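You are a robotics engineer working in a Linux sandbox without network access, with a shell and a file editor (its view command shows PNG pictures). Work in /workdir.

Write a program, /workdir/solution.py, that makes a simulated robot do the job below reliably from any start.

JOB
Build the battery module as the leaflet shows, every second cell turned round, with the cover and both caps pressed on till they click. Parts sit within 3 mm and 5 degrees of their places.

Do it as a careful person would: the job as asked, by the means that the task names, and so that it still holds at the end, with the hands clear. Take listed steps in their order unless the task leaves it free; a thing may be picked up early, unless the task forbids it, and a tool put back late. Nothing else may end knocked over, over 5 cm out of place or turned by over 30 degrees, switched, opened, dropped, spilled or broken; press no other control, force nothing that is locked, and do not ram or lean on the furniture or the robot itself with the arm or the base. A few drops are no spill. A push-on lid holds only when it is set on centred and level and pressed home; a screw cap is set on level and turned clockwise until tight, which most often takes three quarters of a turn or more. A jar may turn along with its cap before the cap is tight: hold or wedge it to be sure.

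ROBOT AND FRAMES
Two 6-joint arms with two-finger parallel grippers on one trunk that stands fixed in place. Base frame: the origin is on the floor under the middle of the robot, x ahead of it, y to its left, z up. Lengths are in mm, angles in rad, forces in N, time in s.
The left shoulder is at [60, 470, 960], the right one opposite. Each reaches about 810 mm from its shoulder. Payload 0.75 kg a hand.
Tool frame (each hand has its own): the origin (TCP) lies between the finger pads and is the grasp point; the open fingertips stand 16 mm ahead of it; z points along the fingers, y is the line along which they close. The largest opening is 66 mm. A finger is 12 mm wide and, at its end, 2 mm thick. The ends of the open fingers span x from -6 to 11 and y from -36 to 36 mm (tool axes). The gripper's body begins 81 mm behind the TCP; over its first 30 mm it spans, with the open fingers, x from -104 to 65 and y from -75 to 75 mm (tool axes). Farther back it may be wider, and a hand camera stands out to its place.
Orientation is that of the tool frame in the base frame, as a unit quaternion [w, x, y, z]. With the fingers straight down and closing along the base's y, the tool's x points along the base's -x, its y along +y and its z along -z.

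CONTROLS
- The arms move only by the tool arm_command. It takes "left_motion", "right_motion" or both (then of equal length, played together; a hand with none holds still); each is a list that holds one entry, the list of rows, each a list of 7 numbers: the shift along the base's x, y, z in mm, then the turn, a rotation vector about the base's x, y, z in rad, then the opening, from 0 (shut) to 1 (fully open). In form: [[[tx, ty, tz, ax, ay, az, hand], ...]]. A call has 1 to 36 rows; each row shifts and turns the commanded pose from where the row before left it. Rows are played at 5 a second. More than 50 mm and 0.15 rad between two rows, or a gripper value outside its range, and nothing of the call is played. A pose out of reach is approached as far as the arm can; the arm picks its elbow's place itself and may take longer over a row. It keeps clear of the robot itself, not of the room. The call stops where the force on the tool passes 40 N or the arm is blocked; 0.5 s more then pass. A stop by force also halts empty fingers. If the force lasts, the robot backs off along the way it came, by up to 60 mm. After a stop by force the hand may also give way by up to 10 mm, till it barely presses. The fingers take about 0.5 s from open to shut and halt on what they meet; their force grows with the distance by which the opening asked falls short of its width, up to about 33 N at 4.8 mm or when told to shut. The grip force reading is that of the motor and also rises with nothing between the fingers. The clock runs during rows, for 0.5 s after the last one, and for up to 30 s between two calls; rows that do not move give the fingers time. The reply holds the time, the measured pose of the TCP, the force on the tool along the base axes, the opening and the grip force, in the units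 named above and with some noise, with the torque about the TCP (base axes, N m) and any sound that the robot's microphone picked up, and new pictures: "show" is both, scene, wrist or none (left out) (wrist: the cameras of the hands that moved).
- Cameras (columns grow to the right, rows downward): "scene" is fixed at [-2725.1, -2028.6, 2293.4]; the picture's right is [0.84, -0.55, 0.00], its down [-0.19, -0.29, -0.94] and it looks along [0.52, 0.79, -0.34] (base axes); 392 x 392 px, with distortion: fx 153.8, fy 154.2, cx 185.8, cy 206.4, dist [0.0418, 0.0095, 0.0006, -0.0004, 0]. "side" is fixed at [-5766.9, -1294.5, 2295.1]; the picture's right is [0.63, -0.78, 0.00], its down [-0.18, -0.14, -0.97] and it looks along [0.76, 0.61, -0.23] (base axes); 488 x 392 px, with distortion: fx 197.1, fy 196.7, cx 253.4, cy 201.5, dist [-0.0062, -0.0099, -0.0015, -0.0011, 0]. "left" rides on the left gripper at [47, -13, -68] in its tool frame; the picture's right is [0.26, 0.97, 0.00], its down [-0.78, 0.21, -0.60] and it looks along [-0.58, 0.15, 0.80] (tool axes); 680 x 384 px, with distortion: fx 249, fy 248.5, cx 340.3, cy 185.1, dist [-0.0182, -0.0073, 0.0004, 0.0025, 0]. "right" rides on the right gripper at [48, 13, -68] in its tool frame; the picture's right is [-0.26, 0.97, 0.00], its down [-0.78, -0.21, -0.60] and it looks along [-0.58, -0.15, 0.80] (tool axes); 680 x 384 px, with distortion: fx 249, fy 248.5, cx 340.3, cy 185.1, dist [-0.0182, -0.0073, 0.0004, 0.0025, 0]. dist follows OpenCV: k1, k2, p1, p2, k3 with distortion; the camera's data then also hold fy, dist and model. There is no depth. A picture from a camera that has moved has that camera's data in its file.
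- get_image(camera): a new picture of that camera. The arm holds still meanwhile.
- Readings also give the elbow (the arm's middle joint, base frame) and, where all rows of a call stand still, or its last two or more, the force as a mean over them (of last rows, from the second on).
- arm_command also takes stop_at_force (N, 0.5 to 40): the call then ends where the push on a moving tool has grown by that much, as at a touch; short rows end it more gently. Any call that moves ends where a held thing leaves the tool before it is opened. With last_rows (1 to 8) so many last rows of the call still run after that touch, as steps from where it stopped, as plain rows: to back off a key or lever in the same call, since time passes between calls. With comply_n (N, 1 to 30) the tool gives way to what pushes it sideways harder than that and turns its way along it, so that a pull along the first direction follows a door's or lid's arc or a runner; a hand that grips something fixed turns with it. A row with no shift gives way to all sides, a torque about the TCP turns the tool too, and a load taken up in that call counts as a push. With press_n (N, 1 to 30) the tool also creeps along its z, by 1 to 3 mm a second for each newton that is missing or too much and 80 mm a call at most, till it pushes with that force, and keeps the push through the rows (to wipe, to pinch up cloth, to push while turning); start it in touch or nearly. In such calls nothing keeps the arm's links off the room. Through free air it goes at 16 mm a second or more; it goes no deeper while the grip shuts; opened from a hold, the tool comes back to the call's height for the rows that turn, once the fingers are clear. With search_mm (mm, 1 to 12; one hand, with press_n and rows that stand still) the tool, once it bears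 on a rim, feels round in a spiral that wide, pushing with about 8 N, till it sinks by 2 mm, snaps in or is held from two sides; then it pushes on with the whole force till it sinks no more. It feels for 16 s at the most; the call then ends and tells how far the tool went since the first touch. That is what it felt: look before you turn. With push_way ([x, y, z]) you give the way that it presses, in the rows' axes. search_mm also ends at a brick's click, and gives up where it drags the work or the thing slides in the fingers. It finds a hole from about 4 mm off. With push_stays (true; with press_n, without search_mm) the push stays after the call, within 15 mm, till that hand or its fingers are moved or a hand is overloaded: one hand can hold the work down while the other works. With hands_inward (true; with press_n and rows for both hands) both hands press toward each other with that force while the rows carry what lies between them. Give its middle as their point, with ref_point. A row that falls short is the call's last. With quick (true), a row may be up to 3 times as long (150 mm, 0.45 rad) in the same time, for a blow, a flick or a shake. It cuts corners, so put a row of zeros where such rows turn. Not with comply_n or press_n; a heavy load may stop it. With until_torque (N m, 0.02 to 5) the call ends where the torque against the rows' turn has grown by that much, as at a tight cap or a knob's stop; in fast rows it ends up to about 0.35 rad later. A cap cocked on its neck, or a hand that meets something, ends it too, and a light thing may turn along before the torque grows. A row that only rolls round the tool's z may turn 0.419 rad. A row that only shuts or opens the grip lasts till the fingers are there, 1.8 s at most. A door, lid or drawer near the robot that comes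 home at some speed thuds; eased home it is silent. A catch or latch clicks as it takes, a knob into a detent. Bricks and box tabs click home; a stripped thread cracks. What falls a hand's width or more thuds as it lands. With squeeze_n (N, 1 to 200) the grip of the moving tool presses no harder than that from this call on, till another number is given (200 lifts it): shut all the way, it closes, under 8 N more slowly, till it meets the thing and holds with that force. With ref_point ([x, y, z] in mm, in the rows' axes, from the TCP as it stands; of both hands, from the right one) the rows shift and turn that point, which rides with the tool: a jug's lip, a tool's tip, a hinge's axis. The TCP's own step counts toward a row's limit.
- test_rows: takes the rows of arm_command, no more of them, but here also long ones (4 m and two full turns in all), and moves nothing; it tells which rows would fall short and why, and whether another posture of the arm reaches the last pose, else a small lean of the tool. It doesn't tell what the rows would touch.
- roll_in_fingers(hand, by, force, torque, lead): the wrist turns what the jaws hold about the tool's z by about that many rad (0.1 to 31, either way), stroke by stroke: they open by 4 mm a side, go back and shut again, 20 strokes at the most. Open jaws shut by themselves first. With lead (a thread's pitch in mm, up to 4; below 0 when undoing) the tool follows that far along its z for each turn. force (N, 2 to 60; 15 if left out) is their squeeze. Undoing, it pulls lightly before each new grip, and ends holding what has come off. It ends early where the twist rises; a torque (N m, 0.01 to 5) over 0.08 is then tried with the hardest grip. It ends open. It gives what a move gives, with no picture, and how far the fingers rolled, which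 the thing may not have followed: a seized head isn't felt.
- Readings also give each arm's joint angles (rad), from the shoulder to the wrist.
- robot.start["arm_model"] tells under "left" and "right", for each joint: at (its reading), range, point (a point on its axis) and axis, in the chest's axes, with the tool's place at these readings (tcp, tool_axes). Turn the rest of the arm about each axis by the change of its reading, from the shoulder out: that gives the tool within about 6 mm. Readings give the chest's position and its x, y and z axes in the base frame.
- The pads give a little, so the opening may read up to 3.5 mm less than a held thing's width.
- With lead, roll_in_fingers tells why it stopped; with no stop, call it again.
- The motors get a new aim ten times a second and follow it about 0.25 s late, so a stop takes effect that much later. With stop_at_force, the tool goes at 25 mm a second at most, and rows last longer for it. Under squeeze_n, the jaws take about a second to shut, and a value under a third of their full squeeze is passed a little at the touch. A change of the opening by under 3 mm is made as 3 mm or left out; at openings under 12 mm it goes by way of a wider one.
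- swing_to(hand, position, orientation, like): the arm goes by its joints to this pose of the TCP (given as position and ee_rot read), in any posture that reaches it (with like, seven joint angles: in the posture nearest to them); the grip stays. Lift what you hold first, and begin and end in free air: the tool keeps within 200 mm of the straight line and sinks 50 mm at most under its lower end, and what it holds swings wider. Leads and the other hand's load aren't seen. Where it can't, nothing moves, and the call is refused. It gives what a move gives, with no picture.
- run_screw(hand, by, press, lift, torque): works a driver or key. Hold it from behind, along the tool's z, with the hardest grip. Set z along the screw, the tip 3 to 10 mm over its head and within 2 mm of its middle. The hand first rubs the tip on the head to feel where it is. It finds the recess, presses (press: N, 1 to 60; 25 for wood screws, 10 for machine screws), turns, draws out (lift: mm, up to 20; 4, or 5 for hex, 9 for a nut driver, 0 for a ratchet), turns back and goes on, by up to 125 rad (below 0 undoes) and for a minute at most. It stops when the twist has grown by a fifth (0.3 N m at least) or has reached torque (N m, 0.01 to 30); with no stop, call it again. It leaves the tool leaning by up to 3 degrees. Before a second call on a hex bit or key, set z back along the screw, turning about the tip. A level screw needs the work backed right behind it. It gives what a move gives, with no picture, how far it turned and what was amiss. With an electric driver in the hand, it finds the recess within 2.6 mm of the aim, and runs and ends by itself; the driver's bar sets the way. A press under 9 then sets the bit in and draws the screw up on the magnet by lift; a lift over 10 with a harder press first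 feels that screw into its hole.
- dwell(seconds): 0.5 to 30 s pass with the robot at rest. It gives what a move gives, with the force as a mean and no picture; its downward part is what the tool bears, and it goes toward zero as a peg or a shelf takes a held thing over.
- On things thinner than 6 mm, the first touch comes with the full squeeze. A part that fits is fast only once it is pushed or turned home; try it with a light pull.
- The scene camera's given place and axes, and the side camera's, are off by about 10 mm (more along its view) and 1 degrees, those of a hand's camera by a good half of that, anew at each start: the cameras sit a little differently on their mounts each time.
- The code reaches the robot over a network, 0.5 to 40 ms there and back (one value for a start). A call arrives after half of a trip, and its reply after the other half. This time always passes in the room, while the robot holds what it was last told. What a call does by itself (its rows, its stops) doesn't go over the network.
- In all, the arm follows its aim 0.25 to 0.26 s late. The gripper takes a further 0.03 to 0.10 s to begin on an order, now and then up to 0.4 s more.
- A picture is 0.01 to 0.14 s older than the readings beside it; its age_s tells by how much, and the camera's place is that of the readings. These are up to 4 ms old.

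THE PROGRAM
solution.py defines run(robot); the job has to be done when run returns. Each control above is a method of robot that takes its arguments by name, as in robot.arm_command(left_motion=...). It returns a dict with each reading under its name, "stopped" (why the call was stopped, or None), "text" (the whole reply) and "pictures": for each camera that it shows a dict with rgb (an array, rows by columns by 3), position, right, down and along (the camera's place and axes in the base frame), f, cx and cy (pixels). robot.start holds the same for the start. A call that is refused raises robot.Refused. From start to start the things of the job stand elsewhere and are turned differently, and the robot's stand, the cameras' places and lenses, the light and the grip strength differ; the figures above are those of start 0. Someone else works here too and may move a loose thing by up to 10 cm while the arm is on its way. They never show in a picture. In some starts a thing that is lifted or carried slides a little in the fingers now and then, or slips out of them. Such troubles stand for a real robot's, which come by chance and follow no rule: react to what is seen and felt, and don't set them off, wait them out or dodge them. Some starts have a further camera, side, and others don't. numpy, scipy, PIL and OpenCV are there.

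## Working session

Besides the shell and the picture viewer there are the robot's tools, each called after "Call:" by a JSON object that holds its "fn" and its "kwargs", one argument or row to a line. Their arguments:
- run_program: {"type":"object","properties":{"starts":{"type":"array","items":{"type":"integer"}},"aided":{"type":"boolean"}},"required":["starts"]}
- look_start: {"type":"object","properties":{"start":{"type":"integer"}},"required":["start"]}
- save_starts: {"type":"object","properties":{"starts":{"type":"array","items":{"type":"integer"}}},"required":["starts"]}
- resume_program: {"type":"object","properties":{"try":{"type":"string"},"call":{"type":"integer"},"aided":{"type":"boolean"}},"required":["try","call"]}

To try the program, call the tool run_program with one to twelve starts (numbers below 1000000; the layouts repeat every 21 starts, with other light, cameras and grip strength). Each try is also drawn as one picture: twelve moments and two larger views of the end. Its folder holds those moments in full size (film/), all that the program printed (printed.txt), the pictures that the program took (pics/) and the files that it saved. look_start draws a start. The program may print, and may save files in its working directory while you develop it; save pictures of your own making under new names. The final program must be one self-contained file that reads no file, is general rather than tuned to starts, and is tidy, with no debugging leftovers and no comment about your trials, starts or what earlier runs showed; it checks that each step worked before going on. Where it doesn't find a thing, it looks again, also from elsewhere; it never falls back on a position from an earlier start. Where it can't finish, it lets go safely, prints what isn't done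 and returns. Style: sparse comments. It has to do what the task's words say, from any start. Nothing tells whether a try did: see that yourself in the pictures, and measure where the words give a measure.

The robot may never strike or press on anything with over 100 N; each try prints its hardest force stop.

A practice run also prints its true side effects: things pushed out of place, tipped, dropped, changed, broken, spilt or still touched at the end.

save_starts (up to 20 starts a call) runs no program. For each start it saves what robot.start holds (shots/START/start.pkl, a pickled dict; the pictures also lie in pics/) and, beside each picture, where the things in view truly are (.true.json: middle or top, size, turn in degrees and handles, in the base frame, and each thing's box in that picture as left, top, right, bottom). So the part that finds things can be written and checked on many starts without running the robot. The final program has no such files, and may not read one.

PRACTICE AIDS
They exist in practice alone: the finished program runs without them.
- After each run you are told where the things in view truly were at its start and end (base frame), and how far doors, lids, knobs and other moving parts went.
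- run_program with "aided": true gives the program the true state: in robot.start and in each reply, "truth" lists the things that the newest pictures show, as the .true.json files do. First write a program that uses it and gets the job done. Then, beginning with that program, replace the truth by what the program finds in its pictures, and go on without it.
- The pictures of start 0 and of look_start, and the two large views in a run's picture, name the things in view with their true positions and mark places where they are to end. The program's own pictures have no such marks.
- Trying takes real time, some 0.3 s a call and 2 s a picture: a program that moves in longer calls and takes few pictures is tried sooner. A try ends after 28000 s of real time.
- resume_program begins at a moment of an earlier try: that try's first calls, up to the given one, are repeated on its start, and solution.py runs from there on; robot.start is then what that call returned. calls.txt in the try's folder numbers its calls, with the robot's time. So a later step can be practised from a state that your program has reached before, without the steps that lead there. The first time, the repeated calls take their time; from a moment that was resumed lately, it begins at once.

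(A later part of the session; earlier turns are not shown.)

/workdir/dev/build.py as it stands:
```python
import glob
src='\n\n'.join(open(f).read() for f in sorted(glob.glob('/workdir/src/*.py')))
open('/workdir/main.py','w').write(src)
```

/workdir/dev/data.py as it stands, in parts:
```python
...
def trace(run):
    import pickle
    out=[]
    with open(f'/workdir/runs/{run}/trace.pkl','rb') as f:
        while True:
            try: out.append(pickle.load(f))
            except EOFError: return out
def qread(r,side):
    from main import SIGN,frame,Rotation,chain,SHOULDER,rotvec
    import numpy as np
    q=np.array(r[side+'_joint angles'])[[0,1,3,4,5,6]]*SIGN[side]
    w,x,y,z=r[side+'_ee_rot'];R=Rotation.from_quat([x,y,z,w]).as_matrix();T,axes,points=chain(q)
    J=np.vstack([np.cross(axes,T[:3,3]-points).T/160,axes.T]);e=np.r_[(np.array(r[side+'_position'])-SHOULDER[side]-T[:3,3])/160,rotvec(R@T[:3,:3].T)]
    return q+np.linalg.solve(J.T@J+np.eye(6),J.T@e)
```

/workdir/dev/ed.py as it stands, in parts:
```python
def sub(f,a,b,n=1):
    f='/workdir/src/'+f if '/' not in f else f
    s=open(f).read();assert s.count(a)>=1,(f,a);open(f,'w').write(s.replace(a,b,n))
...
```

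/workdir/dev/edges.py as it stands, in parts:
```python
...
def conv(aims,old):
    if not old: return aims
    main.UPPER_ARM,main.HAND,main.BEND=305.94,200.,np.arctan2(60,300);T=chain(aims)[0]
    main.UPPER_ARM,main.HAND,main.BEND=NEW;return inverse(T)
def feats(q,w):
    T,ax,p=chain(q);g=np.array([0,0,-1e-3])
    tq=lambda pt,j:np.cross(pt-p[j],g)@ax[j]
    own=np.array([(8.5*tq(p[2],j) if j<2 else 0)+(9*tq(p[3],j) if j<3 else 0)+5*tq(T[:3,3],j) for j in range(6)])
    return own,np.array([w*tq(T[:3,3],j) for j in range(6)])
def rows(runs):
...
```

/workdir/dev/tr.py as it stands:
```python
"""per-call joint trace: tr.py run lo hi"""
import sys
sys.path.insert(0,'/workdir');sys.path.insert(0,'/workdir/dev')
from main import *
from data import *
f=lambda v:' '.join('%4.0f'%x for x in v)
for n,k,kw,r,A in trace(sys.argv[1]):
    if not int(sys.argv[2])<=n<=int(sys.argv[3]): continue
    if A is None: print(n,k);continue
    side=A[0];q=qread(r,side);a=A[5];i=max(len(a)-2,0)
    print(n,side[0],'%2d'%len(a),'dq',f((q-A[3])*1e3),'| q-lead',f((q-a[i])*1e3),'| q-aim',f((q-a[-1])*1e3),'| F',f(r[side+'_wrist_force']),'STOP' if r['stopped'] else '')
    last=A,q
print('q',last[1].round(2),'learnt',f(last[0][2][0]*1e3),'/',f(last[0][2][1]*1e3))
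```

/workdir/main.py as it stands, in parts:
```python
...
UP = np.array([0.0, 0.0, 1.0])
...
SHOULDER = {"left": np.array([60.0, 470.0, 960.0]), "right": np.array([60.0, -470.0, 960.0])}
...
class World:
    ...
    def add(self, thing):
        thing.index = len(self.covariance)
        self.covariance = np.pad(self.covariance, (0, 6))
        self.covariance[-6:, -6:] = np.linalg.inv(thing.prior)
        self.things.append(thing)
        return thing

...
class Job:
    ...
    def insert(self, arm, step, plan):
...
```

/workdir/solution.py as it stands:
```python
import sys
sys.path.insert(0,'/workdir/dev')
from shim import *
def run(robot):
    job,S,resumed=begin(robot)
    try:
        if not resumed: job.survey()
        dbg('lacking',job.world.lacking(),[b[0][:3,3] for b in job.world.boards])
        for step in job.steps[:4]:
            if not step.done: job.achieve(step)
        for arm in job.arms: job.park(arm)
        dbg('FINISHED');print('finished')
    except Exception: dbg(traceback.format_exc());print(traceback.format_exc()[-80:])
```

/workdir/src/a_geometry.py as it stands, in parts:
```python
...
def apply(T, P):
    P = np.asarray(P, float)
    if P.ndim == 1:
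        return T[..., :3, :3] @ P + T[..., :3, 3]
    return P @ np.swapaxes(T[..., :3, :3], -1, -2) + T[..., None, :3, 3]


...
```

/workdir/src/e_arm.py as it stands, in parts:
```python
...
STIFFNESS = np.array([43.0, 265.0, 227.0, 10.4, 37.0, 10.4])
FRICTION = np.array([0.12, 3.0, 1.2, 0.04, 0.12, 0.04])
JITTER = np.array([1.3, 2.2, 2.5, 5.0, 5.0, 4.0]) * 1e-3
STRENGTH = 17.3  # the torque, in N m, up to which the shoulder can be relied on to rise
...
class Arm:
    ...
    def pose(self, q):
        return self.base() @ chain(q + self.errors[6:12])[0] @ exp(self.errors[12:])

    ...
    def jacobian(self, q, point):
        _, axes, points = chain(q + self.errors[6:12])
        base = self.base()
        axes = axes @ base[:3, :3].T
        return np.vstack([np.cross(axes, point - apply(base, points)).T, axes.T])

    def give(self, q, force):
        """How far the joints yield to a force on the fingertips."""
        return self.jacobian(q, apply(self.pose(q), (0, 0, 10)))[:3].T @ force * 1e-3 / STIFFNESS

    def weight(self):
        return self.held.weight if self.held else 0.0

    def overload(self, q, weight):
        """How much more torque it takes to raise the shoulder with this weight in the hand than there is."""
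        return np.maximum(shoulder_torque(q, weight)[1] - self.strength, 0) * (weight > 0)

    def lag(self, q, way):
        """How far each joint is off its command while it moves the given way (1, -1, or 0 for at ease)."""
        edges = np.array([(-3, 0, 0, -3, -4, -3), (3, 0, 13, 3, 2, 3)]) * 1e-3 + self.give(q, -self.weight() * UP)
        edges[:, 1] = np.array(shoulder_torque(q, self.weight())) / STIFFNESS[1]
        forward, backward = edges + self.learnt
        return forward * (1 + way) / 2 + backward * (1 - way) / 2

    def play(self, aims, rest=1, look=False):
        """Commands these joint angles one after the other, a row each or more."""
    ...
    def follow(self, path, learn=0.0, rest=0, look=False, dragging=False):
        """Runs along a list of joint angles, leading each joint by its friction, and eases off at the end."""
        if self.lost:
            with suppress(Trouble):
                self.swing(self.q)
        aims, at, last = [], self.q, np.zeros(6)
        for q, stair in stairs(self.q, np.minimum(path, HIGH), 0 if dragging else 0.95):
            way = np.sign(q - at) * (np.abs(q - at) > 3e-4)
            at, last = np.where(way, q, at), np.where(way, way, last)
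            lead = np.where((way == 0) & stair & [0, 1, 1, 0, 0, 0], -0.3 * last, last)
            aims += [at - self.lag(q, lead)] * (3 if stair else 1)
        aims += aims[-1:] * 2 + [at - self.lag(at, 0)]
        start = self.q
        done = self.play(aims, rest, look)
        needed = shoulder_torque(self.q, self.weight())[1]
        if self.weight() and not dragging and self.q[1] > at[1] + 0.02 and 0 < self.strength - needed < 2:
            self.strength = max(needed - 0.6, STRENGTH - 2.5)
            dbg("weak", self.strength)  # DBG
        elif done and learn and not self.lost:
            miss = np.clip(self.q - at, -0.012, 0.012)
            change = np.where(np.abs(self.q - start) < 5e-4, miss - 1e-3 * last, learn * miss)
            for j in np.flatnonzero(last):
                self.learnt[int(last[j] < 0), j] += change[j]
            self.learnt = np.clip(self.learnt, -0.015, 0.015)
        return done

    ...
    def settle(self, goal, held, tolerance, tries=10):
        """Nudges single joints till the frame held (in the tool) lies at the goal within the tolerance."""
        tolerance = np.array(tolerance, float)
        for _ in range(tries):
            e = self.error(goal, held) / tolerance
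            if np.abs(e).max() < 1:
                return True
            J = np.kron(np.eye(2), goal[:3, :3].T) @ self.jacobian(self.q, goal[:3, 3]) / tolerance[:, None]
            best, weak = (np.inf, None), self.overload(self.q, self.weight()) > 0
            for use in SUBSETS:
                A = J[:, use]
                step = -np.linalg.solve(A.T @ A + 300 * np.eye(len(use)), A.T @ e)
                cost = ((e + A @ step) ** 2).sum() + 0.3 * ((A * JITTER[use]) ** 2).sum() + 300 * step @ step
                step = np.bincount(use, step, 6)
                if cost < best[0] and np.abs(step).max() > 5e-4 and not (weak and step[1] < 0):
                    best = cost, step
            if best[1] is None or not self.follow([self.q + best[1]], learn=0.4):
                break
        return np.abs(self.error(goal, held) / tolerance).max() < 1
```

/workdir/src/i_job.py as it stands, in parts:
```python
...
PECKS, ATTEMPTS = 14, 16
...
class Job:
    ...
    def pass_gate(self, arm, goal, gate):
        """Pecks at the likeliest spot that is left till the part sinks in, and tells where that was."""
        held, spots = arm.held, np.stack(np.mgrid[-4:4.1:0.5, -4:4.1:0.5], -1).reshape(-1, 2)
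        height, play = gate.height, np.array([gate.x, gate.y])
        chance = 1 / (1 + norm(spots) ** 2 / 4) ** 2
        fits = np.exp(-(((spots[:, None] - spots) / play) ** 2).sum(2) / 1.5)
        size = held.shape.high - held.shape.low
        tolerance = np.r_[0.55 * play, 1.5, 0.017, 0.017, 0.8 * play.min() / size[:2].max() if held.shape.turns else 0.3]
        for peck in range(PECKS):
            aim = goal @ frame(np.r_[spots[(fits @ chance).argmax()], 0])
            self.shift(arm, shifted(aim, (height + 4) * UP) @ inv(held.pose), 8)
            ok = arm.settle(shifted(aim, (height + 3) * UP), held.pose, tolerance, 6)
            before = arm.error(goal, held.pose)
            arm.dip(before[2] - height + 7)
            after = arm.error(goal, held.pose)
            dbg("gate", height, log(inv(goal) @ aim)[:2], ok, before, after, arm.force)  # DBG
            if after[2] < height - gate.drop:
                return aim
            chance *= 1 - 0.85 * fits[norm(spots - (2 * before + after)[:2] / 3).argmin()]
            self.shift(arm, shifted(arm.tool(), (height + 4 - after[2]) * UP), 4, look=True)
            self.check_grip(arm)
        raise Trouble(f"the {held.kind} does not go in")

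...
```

```bash
cd /workdir; sed -n 1,40p runs/032_start25/log.txt | cut -c1-200; python3 dev/tr.py 032_start25 29 45; python3 dev/edges.py 032
```

```text
22 lacking [] [array([720.,  -5., 740.])]
22 == cell 1 t=87 cpu=8
22 pick cell 1 right (349.4 -70.7 740.0) cost 2.6 0 0 8 30 True tilt 40 28.00 over 0.0 q2 1.74
27 at pick [0.1 -0.0 0.2 | -0.4 0.0 0.2]
28 width 27.60 [0.0 -0.0 0.2 | -0.4 0.1 0.2]
29 grip 0.93 500 [0.1 0.8 0.5 | 0.5 0.1 0.1] 27.60
29 == cell 1 t=113 cpu=11
29 place cell 1 (505.9 -48.1 753.0) cost 1.9 14 True over 1.2 q2 1.09
32 == above t=130 cpu=11
32 grip 0.80 433 [-0.7 0.0 0.0 | 0.0 0.4 0.0] 27.60
40 gate 95 (0.0 0.0) False [6.5 -2.5 101.2 | -1.1 -1.5 0.3] [13.2 -6.9 96.0 | -2.9 -2.8 0.8] (-0.3 -1.0 -5.7)
41 grip 0.90 474 [0.2 0.0 -0.0 | 0.0 -0.1 0.0] 27.60
49 gate 95 (0.0 0.0) False [7.1 -2.8 102.0 | -1.6 -1.1 -0.1] [13.4 -7.5 95.9 | -3.6 -2.2 0.6] (-3.7 -4.4 -8.2)
50 grip 0.89 471 [0.1 -0.0 -0.0 | -0.0 -0.1 -0.0] 27.60
58 gate 95 (0.0 0.0) False [7.7 -3.6 101.6 | -2.4 -0.8 -0.2] [14.2 -9.5 94.4 | -4.6 -1.9 0.3] (0.7 2.6 -5.8)
59 grip 0.89 454 [0.1 0.0 0.0 | 0.0 -0.0 -0.0] 27.60
67 gate 95 (0.0 0.0) False [7.4 -2.9 102.1 | -3.0 -0.4 -0.5] [13.5 -8.2 95.0 | -5.0 -1.4 -0.1] (5.4 9.7 -3.6)
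68 grip 0.86 450 [-0.3 0.0 0.0 | 0.0 0.2 0.0] 27.60
76 gate 95 (0.0 0.0) False [8.4 -2.4 101.3 | -3.6 0.0 -0.4] [14.7 -8.8 96.8 | -5.6 -1.1 -0.1] (-7.5 -11.1 -8.8)
77 grip 0.87 455 [0.3 -0.0 -0.0 | -0.0 -0.2 0.0] 27.60
85 gate 95 (0.0 0.0) False [7.6 -3.0 101.8 | -4.0 0.3 -1.0] [13.6 -9.9 94.6 | -6.2 -0.8 -0.7] (-2.8 -6.0 -7.7)
86 grip 0.85 438 [-0.3 -0.0 -0.0 | -0.0 0.2 -0.0] 27.60
94 gate 95 (0.0 0.0) False [8.2 -2.4 102.0 | -4.4 0.7 -1.0] [15.1 -7.7 95.9 | -6.4 -0.5 -0.8] (7.0 12.2 -2.8)
95 grip 0.86 440 [0.0 -0.0 -0.0 | -0.0 -0.0 0.0] 27.60
103 gate 95 (0.0 0.0) False [8.7 -2.7 102.9 | -5.1 0.9 -1.5] [14.9 -9.7 93.3 | -7.4 -0.1 -1.6] (1.2 2.0 -5.2)
104 grip 0.84 431 [0.1 -0.1 0.0 | -0.1 -0.1 0.0] 27.60
112 gate 95 (0.0 0.0) False [9.0 -2.5 102.5 | -5.7 1.6 -1.6] [15.9 -8.8 97.1 | -7.6 0.3 -1.7] (1.4 3.1 -4.5)
113 grip 0.86 449 [-0.2 0.1 -0.0 | 0.0 0.1 0.0] 27.60
121 gate 95 (0.0 0.0) False [7.8 -4.5 100.2 | -6.6 2.0 -2.0] [13.9 -11.6 90.0 | -8.9 1.0 -1.9] (1.0 0.6 -8.1)
129 gate 56 (0.0 0.0) False [8.9 -3.9 61.4 | -6.5 1.4 -1.7] [15.6 -9.8 58.5 | -8.4 0.0 -1.3] (-8.1 -13.1 -7.7)
130 grip 0.86 455 [-0.7 -0.5 -0.6 | -0.3 0.4 0.1] 28.00
138 gate 56 (0.0 0.0) False [9.8 -3.1 62.2 | -7.1 1.5 -1.8] [17.1 -9.5 58.9 | -9.2 -0.0 -1.3] (-3.0 -4.1 -5.5)
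139 grip 0.82 421 [-0.9 -0.3 -0.9 | -0.2 0.5 -0.1] 27.60
140   # arm_command stopped in row 12 (right hand): the held thing left the tool; the commanded pose is now the measured one
140 TROUBLE stopped in row 12 (right hand): the held thing left the tool; the commanded pose is now the measured
140 == cell 1 t=304 cpu=13
140 pick cell 1 right (362.2 108.2 740.0) cost 5.3 0 -0.15 26 30 True tilt 50 28.00 over 2.3 q2 1.06
148 at pick [-0.6 0.6 -0.0 | 0.4 -0.2 -0.0]
149 width 27.60 [-0.3 0.0 0.8 | 0.1 -0.2 0.1]
149 draw in [2, 30, 2, 17] aside 0.00 (0.9 1.1) (0.7 1.6)
29 r 10 dq    0  -79  -24  -21   65   98 | q-lead    1   55   19   -9   -7   -8 | q-aim    1   34   11  -12   -3   -4 | F    4    3   -6 
30 r 36 dq  125   -9 -335 -951 1093 -1385 | q-lead    3   10   12  -54  -11  -75 | q-aim   -2    5   21    4  -14    3 | F  -10  -12   -7 
31 r 36 dq  144  177 -280 -662 -975 -1902 | q-lead   -1   12   14   11    3    5 | q-aim   -1   12   14   11    3    5 | F    1    3    0 
32 r  1 dq    0   -0    1    1   -0   -7 | q-lead    1   36   22    8   -1    2 | q-aim    1   36   22    8   -1    2 | F   -3   -3   -8 
33 r  9 dq    1   14   31  -21  -31   41 | q-lead   -1   11   12    9    6    1 | q-aim    1   36   19   11    4    4 | F   -6  -10  -10 
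34 r  4 dq   -0    4   -4    0    2   -3 | q-lead    0   14   13   12    6   -3 | q-aim    0   39   13   14    6   -3 | F   -0   -1   -7 
35 r  4 dq   -0    7   -4   15    0   -9 | q-lead    0   18   13   13    5   -3 | q-aim    0   43   13   21    5   -7 | F   -5   -8   -9 
36 r  4 dq    0   -1   -2   -1    1    3 | q-lead    1   40   16    9    5    1 | q-aim    1   40   16   18    5    1 | F    1    3   -5 
37 r  4 dq   -0   -0    5   -3   -5    6 | q-lead    1   41   13    6   -0    4 | q-aim    1   41   19   15   -0    4 | F    1    1   -8 
38 r  4 dq    2    0   -1   -5    7    5 | q-lead   -3   41   16   11    0   -3 | q-aim   -1   41   16   19    3   -1 | F   -4   -7   -9 
39 r  4 dq   -0   -1    1    3   -3   -3 | q-lead    0   40   18    9    2    3 | q-aim    0   40   18   18    2    1 | F    1    3   -6 
40 r  6 dq    0   17   -1  -39   -3    4 | q-lead    0   12   17   10    1    3 | q-aim    0   36   17   10    1    3 | F   -0   -1   -6 
41 r  6 dq   -0   -1   -7  -32    3   -4 | q-lead    0   41   27    6   -4    6 | q-aim    0   41   21   15   -2    4 | F   -2   -5   -9 
42 r 11 dq   -2   -0  -32   83   13  -16 | q-lead    2   41   21    5    0    4 | q-aim    0   41   15   14    3    2 | F   -3   -4   -8 
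43 r  4 dq    0   -1    4    2   21   -6 | q-lead    0   41   11    5    5    4 | q-aim    0   41   17   14    8    1 | F   -4   -8   -9 
44 r  4 dq    2   -0   -1    3   -3   -0 | q-lead   -1   41   17   11    2   -1 | q-aim    1   41   17   19    2   -1 | F   -1   -2   -6 
45 r  4 dq   -0   -0    3   -4   -5    1 | q-lead    0   41   11   11   -0    1 | q-aim    0   41   17   19   -0    1 | F   10   15   -4 
q [ 0.97  0.68  1.09 -0.77  1.04 -2.01] learnt    1   -1    3  -15    0   -0 /   -1   -4    2   -4   -1   -1
0 1 215 const 0.5 mrad  own 0.00  load 0.00 mad 3.8 ranges [0. 0.]
0 -1 175 const 3.3 mrad  own 0.00  load 0.00 mad 3.5 ranges [0. 0.]
1 1 198 const -21.3 mrad  own 0.78  load 0.09 mad 5.6 ranges [23.46 13.88]
1 -1 57 const 15.3 mrad  own 0.93  load -1.47 mad 3.1 ranges [13.63 13.41]
2 1 316 const -7.7 mrad  own 0.62  load -0.05 mad 6.5 ranges [12.48  9.41]
2 -1 390 const 36.6 mrad  own -1.84  load 1.62 mad 7.1 ranges [12.43  9.45]
3 1 306 const -4.3 mrad  own 0.09  load 0.11 mad 3.0 ranges [146.37 155.15]
3 -1 383 const 2.1 mrad  own 0.07  load 0.14 mad 3.5 ranges [149.44 158.4 ]
4 1 331 const -1.0 mrad  own 1.74  load -1.06 mad 4.1 ranges [29.58 31.36]
4 -1 282 const 0.8 mrad  own 0.20  load 0.03 mad 4.5 ranges [33.   29.08]
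5 1 383 const -0.1 mrad  own 0.00  load 0.00 mad 5.7 ranges [0. 0.]
5 -1 362 const 3.5 mrad  own 0.00  load 0.00 mad 5.1 ranges [0. 0.]
```

```bash
cd /workdir; cat src/c_vision.py; cat dev/data.py
```

```text
# ---------------------------------------------------------------- pictures

GREEN, BLUE, RED, ORANGE, YELLOW, DARK, GREY, WHITE = range(8)
SUITS = np.zeros((len(PAINTS), 8))
for paints, hues in (("mat", {GREEN: 1}), ("blue", {BLUE: 1}), ("red", {RED: 1}), ("yellow", {YELLOW: 1}),
                     ("wood orange copper", {ORANGE: 1}), ("black ring hole", {DARK: 1, GREY: 0.4}),
                     ("white", {WHITE: 1, GREY: 0.5}), ("vent steel case floor", {GREY: 1, WHITE: 0.7, DARK: 0.6}),
                     ("cover handle", {GREY: 1, DARK: 0.9}), ("pit", dict.fromkeys(range(8), 0.8))):
    SUITS[np.ix_([PAINTS.index(paint) for paint in paints.split()], list(hues))] = list(hues.values())


def classify(image, free):
    hue, saturation, value = cv2.split(cv2.cvtColor(image / 255, cv2.COLOR_RGB2HSV))
    tinted = saturation * value > 0.055
    mat = tinted & (hue > 120) & (hue < 178) & (saturation > 0.28)
    level = np.median(value[mat & free]) if (mat & free).sum() > 1500 else 0.53
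    strong = tinted & (saturation > np.where(value > 0.85, 0.28, 0.4))
    return np.uint8(np.select(
        [mat, strong & (hue > 190) & (hue < 240), strong & ((hue < 13) | (hue > 335)), strong & (hue < 39),
         strong & (hue < 72), value < 0.58 * level, value < min(1.35 * level, 0.88)], range(7), WHITE))


def sample(image, u):
    u = u.astype(np.float32)
    return cv2.remap(image, u[..., 0], u[..., 1], cv2.INTER_LINEAR, borderMode=cv2.BORDER_REPLICATE)


class Lens:
    def __init__(self, fx, fy, cx, cy, width, height):
        self.focal, self.centre, self.size = np.array([fx, fy]), np.array([cx, cy]), np.array([width, height])

    def pixel(self, P):
        return self.focal * P[..., :2] / np.maximum(P[..., 2:], 5) + self.centre

    def ray(self, u):
        return np.concatenate([(u - self.centre) / self.focal, np.ones(u.shape[:-1] + (1,))], -1)

    def shift(self, P, n):
        """Pixels that the points P move along n for a small shift and turn in the camera frame."""
        a = n * self.focal / P[:, 2:]
        a = np.c_[a, -(a * P[:, :2]).sum(1) / P[:, 2]]
        return np.c_[a, np.cross(P, a)]

    def window(self, shape, T, pad):
        P = apply(T, shape.vertices)
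        u = self.pixel(P)
        low = np.clip(np.floor(u.min(0)) - pad, 0, self.size).astype(int)
        high = np.clip(np.ceil(u.max(0)) + pad, 0, self.size).astype(int)
        return (low, high) if (high - low).min() > 12 and P[:, 2].max() > 20 else None

    def outside_fingers(self, mount, width):
        covered = np.zeros(self.size[::-1], np.uint8)
        blade = np.vstack([FINGER.reshape(-1, 3), (20, 5, -40)])
        for s, P in itertools.product((1, -1), (blade, KNUCKLE)):
            u = self.pixel(apply(inv(mount), (P + (0, width / 2, 0)) * (1, s, 1)))
            cv2.fillConvexPoly(covered, cv2.convexHull(np.rint(u).astype(np.int32)), 1)
        return cv2.dilate(covered, np.ones((5, 5), np.uint8)) == 0

    def draw(self, items, low, high, fine=2):
        """Draws (shape, pose in the camera frame) pairs: inverse depth, a face per pixel, and the faces."""
        us, vs = (np.float32(a - 0.5 + (np.arange((b - a) * fine) + 0.5) / fine) for a, b in zip(low, high))
        depth, index = np.zeros((len(vs), len(us)), np.float32), np.zeros((len(vs), len(us)), np.int16)
        faces = [(-1, 0, 0.0, 0.0, 0.0)]
        for owner, (shape, T) in enumerate(items):
            V, N = apply(T, shape.vertices), shape.normals @ T[:3, :3].T
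            U = self.pixel(V)
            if (U.max(0) < low).any() or (U.min(0) > high).any():
                continue
            offset = (N * V[shape.cuts[:-1]]).sum(1)
            for i in np.flatnonzero(offset < -1e-3):
                P, u = V[shape.cuts[i]:shape.cuts[i + 1]], U[shape.cuts[i]:shape.cuts[i + 1]]
                if P[:, 2].min() < 8:
                    u = self.pixel(cut_near(P, 8))
                    if len(u) < 3:
                        continue
                (a0, b0), (a1, b1) = u.min(0), u.max(0)
                (a0, a1), (b0, b1) = us.searchsorted((a0, a1)), vs.searchsorted((b0, b1))
                if a0 >= a1 or b0 >= b1:
                    continue
                X, Y, e = us[a0:a1], vs[b0:b1, None], np.concatenate([u[1:], u[:1]]) - u
                cross = u[:, 0] + (Y - u[:, 1]) * (e[:, 0] / np.where(e[:, 1] == 0, 1, e[:, 1]))
                left = np.where(e[:, 1] > 1e-9, cross, -np.inf).max(1, keepdims=True)
                right = np.where(e[:, 1] < -1e-9, cross, np.inf).min(1, keepdims=True)
                n = N[i] / offset[i]
                z = (np.float32((X - self.centre[0]) * n[0] / self.focal[0])
                     + np.float32((Y - self.centre[1]) * n[1] / self.focal[1] + n[2]))
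                front = (X >= left) & (X < right) & (z > depth[b0:b1, a0:a1])
                np.copyto(depth[b0:b1, a0:a1], z, where=front)
                index[b0:b1, a0:a1][front] = len(faces)
                faces.append((owner, shape.paints[i], *N[i]))
        return depth, index, np.array(faces)


def cut_near(P, near):
    kept = []
    for a, b in zip(P, np.roll(P, -1, 0)):
        if a[2] >= near:
            kept.append(a)
        if (a[2] >= near) != (b[2] >= near):
            kept.append(a + (b - a) * (near - a[2]) / (b[2] - a[2]))
    return np.reshape(kept, (-1, 3))


class View(Lens):
    """A hand camera's picture with the distortion taken out."""

    def __init__(self, picture):
        super().__init__(picture["f"], picture["fy"], picture["cx"], picture["cy"], *picture["rgb"].shape[1::-1])
        K = np.array([[self.focal[0], 0, self.centre[0]], [0, self.focal[1], self.centre[1]], [0, 0, 1]])
        x, y = cv2.initUndistortRectifyMap(K, np.array(picture["dist"], float), None, K, self.size.tolist(), cv2.CV_32FC1)
        self.image = cv2.remap(np.float32(picture["rgb"]), x, y, cv2.INTER_CUBIC, borderMode=cv2.BORDER_REPLICATE)
        self.image = np.clip(self.image, 0, 255)
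        self.free = (x > 1) & (x < self.size[0] - 2) & (y > 1) & (y < self.size[1] - 2)
        U, _, V = np.linalg.svd(np.array([picture["right"], picture["down"], picture["along"]]).T)
        self.read = frame(picture["position"], U @ V)
        self.smooth = {blur: cv2.GaussianBlur(self.image, (0, 0), blur) for blur in (0.6, 1.1)}
        self.hues, self.pose, self.measured = classify(self.smooth[0.6], self.free), None, set()

    def agreement(self, items):
        """Shares of the first item: in plain view, coloured as drawn, and showing the bare mat."""
        shape, T = items[0]
        window = self.window(shape, T, 0)
        if window is None:
            return 0.0, 0.0, 0.0
        low, high = window
        _, index, faces = self.draw(items, low, high, 1)
        area = np.s_[low[1]:high[1], low[0]:high[0]]
        own = (faces[index, 0] == 0) & self.free[area]
        if own.sum() < 40:
            return 0.0, 0.0, 0.0
        whole = cv2.contourArea(cv2.convexHull(np.float32(self.pixel(apply(T, shape.vertices)))))
        hues = self.hues[area][own]
        return own.sum() / whole, SUITS[faces[index[own], 1].astype(int), hues].mean(), (hues == GREEN).mean()

    def favour(self, items):
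        """By how many pixels the first item suits the picture better as it is than turned round."""
        (shape, T), suits = items[0], []
        low, high = self.window(shape, T, 6)
        area = np.s_[low[1]:high[1], low[0]:high[0]]
        for pose in (T, T @ HALF_TURN):
            _, index, faces = self.draw([(shape, pose)] + items[1:], low, high, 1)
            suits.append(SUITS[faces[index, 1].astype(int), self.hues[area]] * (faces[index, 0] == 0))
        return (suits[0] - suits[1])[self.free[area]].sum()

    def edges(self, items, reach):
        """Points on the drawn edges of the first item, and shifts along their normals that suit the picture."""
        window = self.window(*items[0], 12)
        if window is None:
            return None
        low, high = window
        depth, index, faces = self.draw(items, low, high)
        area, paints = np.s_[low[1]:high[1], low[0]:high[0]], faces[:, 1].astype(int)
        shade = 0.72 + 0.28 * np.clip(faces[:, 2:] @ self.pose[2, :3], -0.5, 1)
        face = index[::2, ::2]
        pure = cv2.morphologyEx(face, cv2.MORPH_GRADIENT, np.ones((3, 3))) == 0
        pure &= self.free[area] & (SUITS[paints[face], self.hues[area]] > 0.45)
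        colours = 3 * np.c_[np.array(list(PAINT.values()))[paints] * shade[:, None], np.ones(len(faces))]
        np.add.at(colours, face[pure], np.c_[self.image[area][pure], np.ones(pure.sum())])
        colours = np.float32(colours / colours[:, 3:] - (0, 0, 0, 1))
        colours[0] = 0, 0, 0, 1
        drawn = cv2.resize(colours.take(index, 0), (high - low).tolist(), interpolation=cv2.INTER_AREA)
        beside = cv2.erode(np.float32((drawn[..., 3] > 0.99) & self.free[area]), np.ones((min(reach, 12) + 3,) * 2))[..., None]
        ground = cv2.blur(np.dstack([self.image[area] * beside, beside]), (25, 25)) + 0.01 * np.float32([*PAINT["mat"], 1])
        drawn = drawn[..., :3] + drawn[..., 3:] * ground[..., :3] / ground[..., 3:]
        blur, step = (0.6, 0.5) if reach < 8 else (1.1, 1.0)
        drawn = cv2.GaussianBlur(drawn, (0, 0), blur + 0.4)
        gx, gy = (cv2.Sobel(drawn, cv2.CV_32F, *d, scale=1 / 8) for d in ((1, 0), (0, 1)))
        xx, yy, xy = (cv2.blur((a * b).sum(2), (3, 3)) for a, b in ((gx, gx), (gy, gy), (gx, gy)))
        g = np.sqrt((gx * gx + gy * gy).sum(2)) * (np.hypot(xx - yy, 2 * xy) > 0.8 * (xx + yy))
        g *= cv2.erode(np.uint8(self.free[area]), np.ones((7, 7), np.uint8))
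        g[:4] = g[-4:] = g[:, :4] = g[:, -4:] = 0
        y, x = np.nonzero(g > 5)
        angle = np.arctan2(2 * xy[y, x], xx[y, x] - yy[y, x]) / 2
        n = np.c_[np.cos(angle), np.sin(angle)]
        dx, dy = np.rint(n).astype(int).T
        keep = (g[y, x] >= g[y + dy, x + dx]) & (g[y, x] > g[y - dy, x - dx])
        keep &= np.where(np.abs(n[:, 0]) > np.abs(n[:, 1]), y, x) % (2 if (high - low).prod() < 1e4 else 3) == 0
        u = np.c_[x, y].astype(float)
        a, b = (tuple(np.rint(2 * u + 0.5 + s * 2.2 * n).astype(int).T[::-1]) for s in (1, -1))
        keep &= faces[np.where(depth[a] > depth[b], index[a], index[b]), 0] == 0
        if keep.sum() < 6:
            return None
        z = np.maximum(depth[a], depth[b])
        z = np.where(np.abs(depth[a] - depth[b]) < 0.02 * z, (depth[a] + depth[b]) / 2, z)
        u, n, z = u[keep], n[keep], z[keep]

        def slopes(image, at, count):
            along = at[:, None] + (np.arange(-count, count + 2) - 0.5)[:, None] * step * n[:, None]
            return np.diff(sum(sample(image, along + k * n[:, None, ::-1] * (1, -1)) for k in (-1, 0, 1)) / 3, axis=1)

        span = int(reach / step)
        A = slopes(drawn, u, 5)
        B = np.lib.stride_tricks.sliding_window_view(slopes(self.smooth[blur], u + low, 5 + span), 11, axis=1)
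        aa, bb = (A * A).sum((1, 2))[:, None], np.einsum("nsck,nsck->ns", B, B)
        c = np.einsum("nkc,nsck->ns", A, B) / np.sqrt(aa * (bb + 0.06 * aa + 8 * step))
        before, mid, after = c[:, :-2], c[:, 1:-1], c[:, 2:]
        quality = np.where((mid > before) & (mid >= after) & (mid > 0.45), mid, 0)
        fraction = np.clip(0.5 * (before - after) / np.minimum(before - 2 * mid + after, -1e-6), -0.5, 0.5)
        top = np.argsort(-quality, axis=1)[:, :4]
        shifts = np.take_along_axis((np.arange(1 - span, span) + fraction) * step, top, 1)
        weight = np.clip(np.sqrt(aa[:, 0] / step) / 25, 0.2, 1)
        return self.shift(self.ray(u + low) / z[:, None], n), shifts, np.take_along_axis(quality, top, 1), weight

    def fit(self, shape, expected, spread, others, reaches, start=None):
        """Fits a pose (camera frame) to the edges; spread is the covariance of the expected one, in its own frame."""
        prior, T = np.linalg.inv(spread), expected if start is None else start
        for reach in reaches:
            found = self.edges([(shape, T)] + others, reach)
            if found is None:
                return None
            J, shifts, quality, weight = found
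            J, pull, x = J @ adjoint(T), prior @ log(inv(T) @ expected), np.zeros(6)
            for sigma in np.geomspace(0.7 * reach, max(0.6, reach / 8), 8):
                p = quality ** 2 * np.exp(-((shifts - (J @ x)[:, None]) / sigma) ** 2 / 2)
                total = p.sum(1)
                w = weight * total / (total + 0.15) * quality.max(1) / max(sigma, 1) ** 2
                H, g = J.T @ (J * w[:, None]), J.T @ (w * (p * shifts).sum(1) / np.maximum(total, 1e-12))
                x = np.linalg.solve(H + prior, g + pull)
            T = T @ exp(x)
        hits = ((np.abs(shifts - (J @ x)[:, None]) < 1.2) & (quality > 0.6)).any(1)
        return Fit(T, H, g - H @ x, np.average(hits, weights=weight), hits.sum())

    def find_mount(self, mount, width):
        """Where the camera sits on the hand, from the outline of the open fingers, and how well that fits."""
        P, D = [], []
        for s in (1, -1):
            for (a, b), t in zip(FINGER, (np.linspace(0.04, 0.7, 16), np.linspace(0.25, 0.75, 5), np.linspace(0.3, 0.95, 16))):
                P.append((a + (b - a) * t[:, None] + (0, width / 2, 0)) * (1, s, 1))
                D.append(np.tile((b - a) * (s, 1, s) * 1e-3, (len(t), 1)))
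        P, D, bright = np.vstack(P), np.vstack(D), self.smooth[0.6].max(2)

        def outline(x):
            T = inv(mount @ exp(x))
            u = self.pixel(apply(T, P))
            t = self.pixel(apply(T, P + D)) - u
            return apply(T, P), u, t[:, ::-1] * (1, -1) / norm(t)[:, None]

        C, u, n = outline(np.zeros(6))
        grid = np.mgrid[-13:14, -13:14, -22:23:2].reshape(3, -1).T
        score = []
        for part in np.array_split(grid, 16):
            U = self.pixel(C - part[:, None])
            score.append(np.clip(np.log((sample(bright, U + 3 * n) + 10) / (sample(bright, U - 3 * n) + 10)), -0.1, 0.6).mean(1))
        x = np.r_[grid[np.concatenate(score).argmax()], 0.0, 0.0, 0.0]
        prior = np.diag(np.array([4, 4, 6, 0.009, 0.009, 0.009]) ** -2.0)
        for reach in (8, 5, 3, 3, 3):
            C, u, n = outline(x)
            s = np.arange(-reach, reach + 0.1, 0.5)
            d = np.diff(sample(bright, u[:, None] + s[:, None] * n[:, None]), axis=1)
            k = d[:, 1:-1].argmax(1) + 1
            before, mid, after = (d[np.arange(len(k)), k + i] for i in (-1, 0, 1))
            r = s[k] + 0.25 + 0.5 * np.clip(0.5 * (before - after) / np.minimum(before - 2 * mid + after, -1e-6), -0.5, 0.5)
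            J, dx = -self.shift(C, n), np.zeros(6)
            seen = (mid > 4) & (u[:, 0] > 3) & (u < self.size - 4).all(1)
            for sigma in (reach / 2, reach / 4, 0.5):
                w = 4 * seen / (1 + ((r - J @ dx) / sigma) ** 2)
                dx = np.linalg.solve(J.T @ (J * w[:, None]) + prior, J.T @ (w * r) - prior @ x)
            x += dx
        return mount @ exp(x), ((np.abs(r - J @ dx) < 0.8) & seen).mean()


Fit = namedtuple("Fit", "pose information gradient match hits")
import sys,pickle,time,os; sys.path.insert(0,'/workdir'); sys.path.insert(0,'/workdir/dev')
import numpy as np
np.set_printoptions(precision=2,suppress=True,linewidth=200)
from main import *
from PIL import Image
KIND={'module case':'case','slim prismatic cell':'cell','push-on link':'link','red terminal cap':'red cap','black terminal cap':'black cap','module cover':'cover','cell separator':'separator','separator stand':'stand'}
def tpose(t):
    k=KIND[t['name']];return k,planar(t['centre'][0],t['centre'][1],t['foot_top_z'][0],np.radians(t['yaw']+(0 if k=='link' else 90)))
def overlay(v,items,sc=1,roi=None):
    im=cv2.resize(np.uint8(v.image),None,fx=sc,fy=sc,interpolation=cv2.INTER_CUBIC)
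    d,i,f=v.draw(items,np.zeros(2,int),v.size,sc);k=(f[:,0]*100+f[:,1]+np.round(f[:,2:]@[1.3,2.1,3.7])*1000)[i]
    im[(np.diff(k,axis=0,append=k[-1:])!=0)|(np.diff(k,axis=1,append=k[:,-1:])!=0)]=(255,0,255)
    im=im[::-1,::-1]
    if roi: im=im[roi[1]*sc:roi[3]*sc,roi[0]*sc:roi[2]*sc]
    return np.ascontiguousarray(im)
def montage(ims,cols,path='/tmp/m.png'):
    ims=list(ims)+[ims[0]*0]*(-len(ims)%cols)
    Image.fromarray(np.vstack([np.hstack(ims[i:i+cols]) for i in range(0,len(ims),cols)])).save(path)
import json,glob
def picture(path):
    d=json.load(open(path[:-4]+'.json'));d['rgb']=np.array(Image.open(path).convert('RGB'));return d
def ck(pattern):
    import main
    return pickle.load(open(sorted(glob.glob('/workdir/runs/'+pattern))[-1],'rb'))[1]
def view_of(job,path):
    arm=job.arms['right' in path.split('/')[-1]];v=View(picture(path));v.free&=v.outside_fingers(arm.mount,66)
    v.q=inverse(shifted(v.read@inv(arm.told_mount),-SHOULDER[arm.side]));v.pose=arm.pose(v.q)@arm.mount;return arm,v
def trace(run):
    import pickle
    out=[]
    with open(f'/workdir/runs/{run}/trace.pkl','rb') as f:
        while True:
            try: out.append(pickle.load(f))
            except EOFError: return out
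def qread(r,side):
    from main import SIGN,frame,Rotation,chain,SHOULDER,rotvec
    import numpy as np
    q=np.array(r[side+'_joint angles'])[[0,1,3,4,5,6]]*SIGN[side]
    w,x,y,z=r[side+'_ee_rot'];R=Rotation.from_quat([x,y,z,w]).as_matrix();T,axes,points=chain(q)
    J=np.vstack([np.cross(axes,T[:3,3]-points).T/160,axes.T]);e=np.r_[(np.array(r[side+'_position'])-SHOULDER[side]-T[:3,3])/160,rotvec(R@T[:3,:3].T)]
    return q+np.linalg.solve(J.T@J+np.eye(6),J.T@e)
```

```bash
cd /workdir; cat > /tmp/e2.py <<'E'
import sys;sys.path.insert(0,'/workdir/dev')
from edges import *
R=rows([os.path.basename(d) for a in ('031','032') for d in sorted(glob.glob(f'/workdir/runs/{a}*'))])
R=R[R[:,7]!=6]
for j in (2,3,4,5):
  for s in (1,-1):
    r=R[(R[:,0]==j)&(R[:,1]==s)]
    out=[]
    for loaded in (0,1):
        rr=r[(r[:,4]!=0)==loaded] if j<5 else r
        x=rr[:,4 if loaded else 3]
        if len(rr)<3: continue
        o=np.argsort(x);out.append(('L' if loaded else 'U')+' '+' '.join('%.2f:%.0f±%.0f(%d)'%(np.median(x[p]),np.median(rr[p,2]),1.5*np.median(np.abs(rr[p,2]-np.median(rr[p,2]))),len(p)) for p in np.array_split(o,6) if len(p)))
    print(j,s,*out,sep='\n   ')
E
python3 /tmp/e2.py
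```

```text
2
   1
   U 2.38:-0±7(4) 3.34:3±5(3) 3.58:-0±1(3) 3.83:-4±3(3) 4.14:13±11(3) 4.20:-0±5(3)
   L 1.89:7±9(44) 1.93:4±9(44) 1.94:1±6(44) 1.96:4±9(43) 1.99:3±8(43) 2.03:-1±8(43)
2
   -1
   U 2.43:12±2(2) 3.27:16±5(2) 3.44:15±4(2) 4.00:-2±2(2) 4.13:-15±0(1) 4.23:7±0(1)
   L 1.88:17±10(53) 1.92:14±11(53) 1.95:11±15(52) 1.97:15±9(52) 2.01:14±10(52) 2.11:16±8(52)
3
   1
   U -0.62:-11±1(4) -0.44:-6±4(4) -0.18:-1±2(3) -0.02:-7±0(3) 0.02:-2±1(3) 0.11:-2±1(3)
   L -0.01:-5±15(51) 0.35:2±4(51) 0.42:2±5(51) 0.50:4±6(51) 0.65:8±4(51) 0.70:10±4(50)
3
   -1
   U -0.45:1±4(3) -0.11:2±0(3) 0.00:1±1(3) 0.03:3±9(3) 0.06:3±8(2) 0.47:7±3(2)
   L -0.00:-7±13(43) 0.35:10±4(43) 0.42:11±5(43) 0.52:13±7(42) 0.62:14±9(42) 0.71:18±4(42)
4
   1
   U -0.25:-31±17(2) -0.00:3±15(2) 0.00:-65±0(1) 0.00:10±0(1) 0.14:3±0(1) 0.17:4±0(1)
   L 0.04:0±7(45) 0.18:-1±6(45) 0.24:4±8(45) 0.27:2±7(45) 0.30:5±4(44) 0.33:7±9(44)
4
   -1
   U -0.60:-3±6(5) -0.18:-1±0(5) -0.12:4±2(5) -0.07:4±16(5) -0.03:-4±9(4) 0.04:7±2(4)
   L 0.05:2±7(38) 0.19:-1±4(37) 0.23:2±7(37) 0.27:2±7(37) 0.32:7±5(37) 0.56:9±7(37)
5
   1
   U -0.00:-3±10(55) -0.00:-0±7(54) -0.00:-1±8(54) 0.00:-1±8(54) 0.00:-3±8(54) 0.00:-2±8(54)
   L -0.00:-2±10(55) -0.00:-0±7(54) -0.00:-0±8(54) 0.00:-2±8(54) 0.00:-2±9(54) 0.00:-2±8(54)
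5
   -1
   U -0.00:3±7(53) -0.00:4±6(53) -0.00:4±7(53) 0.00:4±10(52) 0.00:3±9(52) 0.00:2±8(52)
   L -0.00:3±7(53) -0.00:5±5(53) -0.00:4±7(53) 0.00:2±10(52) 0.00:3±9(52) 0.00:2±9(52)
```

```bash
cd /workdir; cat > /tmp/e3.py <<'E'
import sys;sys.path.insert(0,'/workdir/dev')
from edges import *
from scipy.optimize import least_squares
def rows2(runs):
    R=[]
    for run in runs:
        lost=set();last={};T=trace(run);bad=0
        for i,(n,k,kw,r,A) in enumerate(T):
            if A is None:
                if k=='swing_to' and not r['stopped']: lost.discard(kw['hand'])
                last={s:qread(r,s) for s in SHOULDER};continue
            side=A[0];q=qread(r,side);q0=last.get(side);last[side]=q
            if r['stopped'] or 'out of reach' in r['text']: lost.add(side)
            if side in lost or q0 is None: continue
            aims=conv(A[5],int(run[:3])<32);w=5.3*(A[1]>0 and r[side+'_width']>20)
            if len(aims) in (6,36) or len(aims)<4: continue
            z=r[side+'_position'][2]
            if w and z<845: continue
            for j in range(6):
                d=q[j]-q0[j]
                lead=aims[-2,j];e=aims[-1,j]-lead;s=-np.sign(e)
                if abs(e)<1e-3 or (len(aims)<8 and s*d<2.5e-3) or s*d<2.5e-3: continue
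                own,load=feats(q,w);R.append((j,s,(q[j]-lead)*1e3,own[j],load[j],q[2],abs(d),len(aims)))
    return np.array(R)
R=rows2([os.path.basename(d) for a in ('031','032') for d in sorted(glob.glob(f'/workdir/runs/{a}*'))])
pickle.dump(R,open('/tmp/R.pkl','wb'))
for j in range(6):
    for s in (1,-1):
        r=R[(R[:,0]==j)&(R[:,1]==s)];X=np.c_[np.ones(len(r)),r[:,3:5]]
        wt=np.where(r[:,4]==0,2,1)
        o=least_squares(lambda c:np.r_[(X@c-r[:,2])*wt,c[1:]*.02],np.zeros(3),loss='soft_l1',f_scale=2)
        res=X@o.x-r[:,2]
        print(j,s,len(r),(r[:,4]==0).sum(),'const %.1f  own %.1f  load %.1f mrad/Nm'%tuple(o.x),'mad %.1f'%np.median(np.abs(res)),'short %.1f long %.1f'%(np.median(res[r[:,7]<8]),np.median(res[r[:,7]>=8])),'ranges',np.ptp(X[:,1:],axis=0))
E
python3 /tmp/e3.py
```

```text
0 1 188 188 const -1.8  own 0.0  load 0.0 mrad/Nm mad 2.4 short -1.0 long 0.9 ranges [0. 0.]
0 -1 186 186 const 3.1  own 0.0  load 0.0 mrad/Nm mad 2.5 short -2.8 long 1.1 ranges [0. 0.]
1 1 106 53 const -7.6  own 1.4  load 2.3 mrad/Nm mad 2.7 short -0.3 long 0.1 ranges [7.62 3.66]
1 -1 64 47 const 9.1  own 4.2  load 6.1 mrad/Nm mad 1.8 short -0.9 long -0.0 ranges [8.03 3.55]
2 1 299 53 const -5.5  own 1.4  load 0.4 mrad/Nm mad 4.1 short 0.5 long -0.6 ranges [2.83 2.14]
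2 -1 266 38 const 8.8  own 1.3  load 1.6 mrad/Nm mad 5.2 short -0.4 long 0.7 ranges [2.88 2.18]
3 1 383 47 const -3.2  own 9.1  load 6.5 mrad/Nm mad 3.1 short -1.0 long 2.8 ranges [1.43 1.47]
3 -1 94 39 const 2.8  own 6.5  load 13.0 mrad/Nm mad 1.8 short 0.9 long -0.5 ranges [1.55 1.64]
4 1 262 30 const -3.9  own 4.0  load 8.8 mrad/Nm mad 3.7 short -0.3 long 0.5 ranges [1.18 1.25]
4 -1 214 52 const 3.9  own 5.5  load 22.6 mrad/Nm mad 3.8 short 0.7 long -0.5 ranges [1.23 1.08]
5 1 301 41 const -3.7  own 0.0  load 0.0 mrad/Nm mad 4.7 short -1.9 long 1.3 ranges [0. 0.]
5 -1 295 46 const 4.4  own 0.0  load 0.0 mrad/Nm mad 4.2 short -1.2 long 1.0 ranges [0. 0.]
```

```bash
cd /workdir; cat dev/ed.py; cat > /tmp/p.py <<'E'
import sys;sys.path.insert(0,'/workdir/dev')
from ed import *
sub('e_arm.py','''        edges = np.array([(-3, 0, 0, -3, -4, -3), (3, 0, 13, 3, 2, 3)]) * 1e-3 + self.give(q, -self.weight() * UP)
        edges[:, 1]''','''        sag = self.jacobian(q, self.pose(q)[:3, 3])[2] * -1e-3 * (self.weight() + 3) * SAG
        edges = PLAYS + sag + np.outer((-0.33, 0.33), np.abs(sag))
        edges[:, 1]''')
sub('e_arm.py','''    def give(self, q, force):
        """How far the joints yield to a force on the fingertips."""
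        return self.jacobian(q, apply(self.pose(q), (0, 0, 10)))[:3].T @ force * 1e-3 / STIFFNESS

''','')
sub('e_arm.py','''JITTER =''','''PLAYS = np.array([(-2.5, 0, -1.5, -3, -3.8, -3), (2.5, 0, 11.5, 3, 2.5, 3)]) * 1e-3
SAG = np.array([0, 0, 1.3, 11, 15, 0]) * 1e-3  # rad for each N m of weight
JITTER =''')
sub('e_arm.py','''            aims += [at - self.lag(q, lead)] * (3 if stair else 1)
        aims += aims[-1:] * 2 + [at - self.lag(at, 0)]
''','''            aims += [at - self.lag(q, lead)] * (3 if stair else 1)
        aims += aims[-1:] * 2 + [at - self.lag(at, 0)]
        if np.abs(at - self.q).max() < 0.04:
            aims = np.where(last == 0, self.aim, aims)
''')
sub('e_arm.py','''best, weak = (np.inf, None), self.overload(self.q, self.weight()) > 0''','''best, weak = (e @ e, None), self.overload(self.q, self.weight()) > 1''')
sub('i_job.py','''        tolerance = np.r_[0.55 * play, 1.5, 0.017, 0.017, 0.8 * play.min() / size[:2].max() if held.shape.turns else 0.3]
        for peck in range(PECKS):
''','''        for peck in range(PECKS):
            lean = 0.017 + 0.008 * peck * (arm.overload(arm.q, held.weight) > 0)
            tolerance = np.r_[0.55 * play, 1.5, lean, lean, 0.8 * play.min() / size[:2].max() if held.shape.turns else 0.3]
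''')
E
python3 /tmp/p.py; python3 dev/build.py; cat solution.py | sed -n 8,12p; for s in 22 25 30 31; do grep -m1 '== above' runs/032_start$s/log.txt; grep -m3 ' place ' runs/032_start$s/log.txt | head -1; grep -m2 '== cell' runs/032_start$s/log.txt; done
```

```text
def sub(f,a,b,n=1):
    f='/workdir/src/'+f if '/' not in f else f
    s=open(f).read();assert s.count(a)>=1,(f,a);open(f,'w').write(s.replace(a,b,n))
def between(f,a,b,new):
    f='/workdir/src/'+f if '/' not in f else f
    s=open(f).read();i=s.index(a);j=s.index(b,i+1) if b else len(s);open(f,'w').write(s[:i]+new+s[j:])
        dbg('lacking',job.world.lacking(),[b[0][:3,3] for b in job.world.boards])
        for step in job.steps[:4]:
            if not step.done: job.achieve(step)
        for arm in job.arms: job.park(arm)
        dbg('FINISHED');print('finished')
32 == above t=144 cpu=20
30 place cell 1 (554.4 -48.5 753.0) cost 2.6 14 True over 1.9 q2 1.01
22 == cell 1 t=87 cpu=8
30 == cell 1 t=129 cpu=20
32 == above t=130 cpu=11
29 place cell 1 (505.9 -48.1 753.0) cost 1.9 14 True over 1.2 q2 1.09
22 == cell 1 t=87 cpu=8
29 == cell 1 t=113 cpu=11
30 == above t=121 cpu=11
29 place cell 1 (557.2 -107.0 752.9) cost 1.7 14 True over 1.0 q2 1.15
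22 == cell 1 t=87 cpu=8
29 == cell 1 t=114 cpu=11
31 == above t=126 cpu=18
30 place cell 1 (345.0 350.0 740.0) cost 11.2 0 False over 0.0 q2 2.21
22 == cell 1 t=86 cpu=8
30 == cell 1 t=118 cpu=17
```

```bash
cd /workdir; sed -i 's/job.steps\[:4\]/job.steps/' solution.py; sed -i 's/^PECKS, ATTEMPTS = .*/PECKS, ATTEMPTS = 8, 10/' src/i_job.py; python3 dev/build.py
```

```text
(no output)
```

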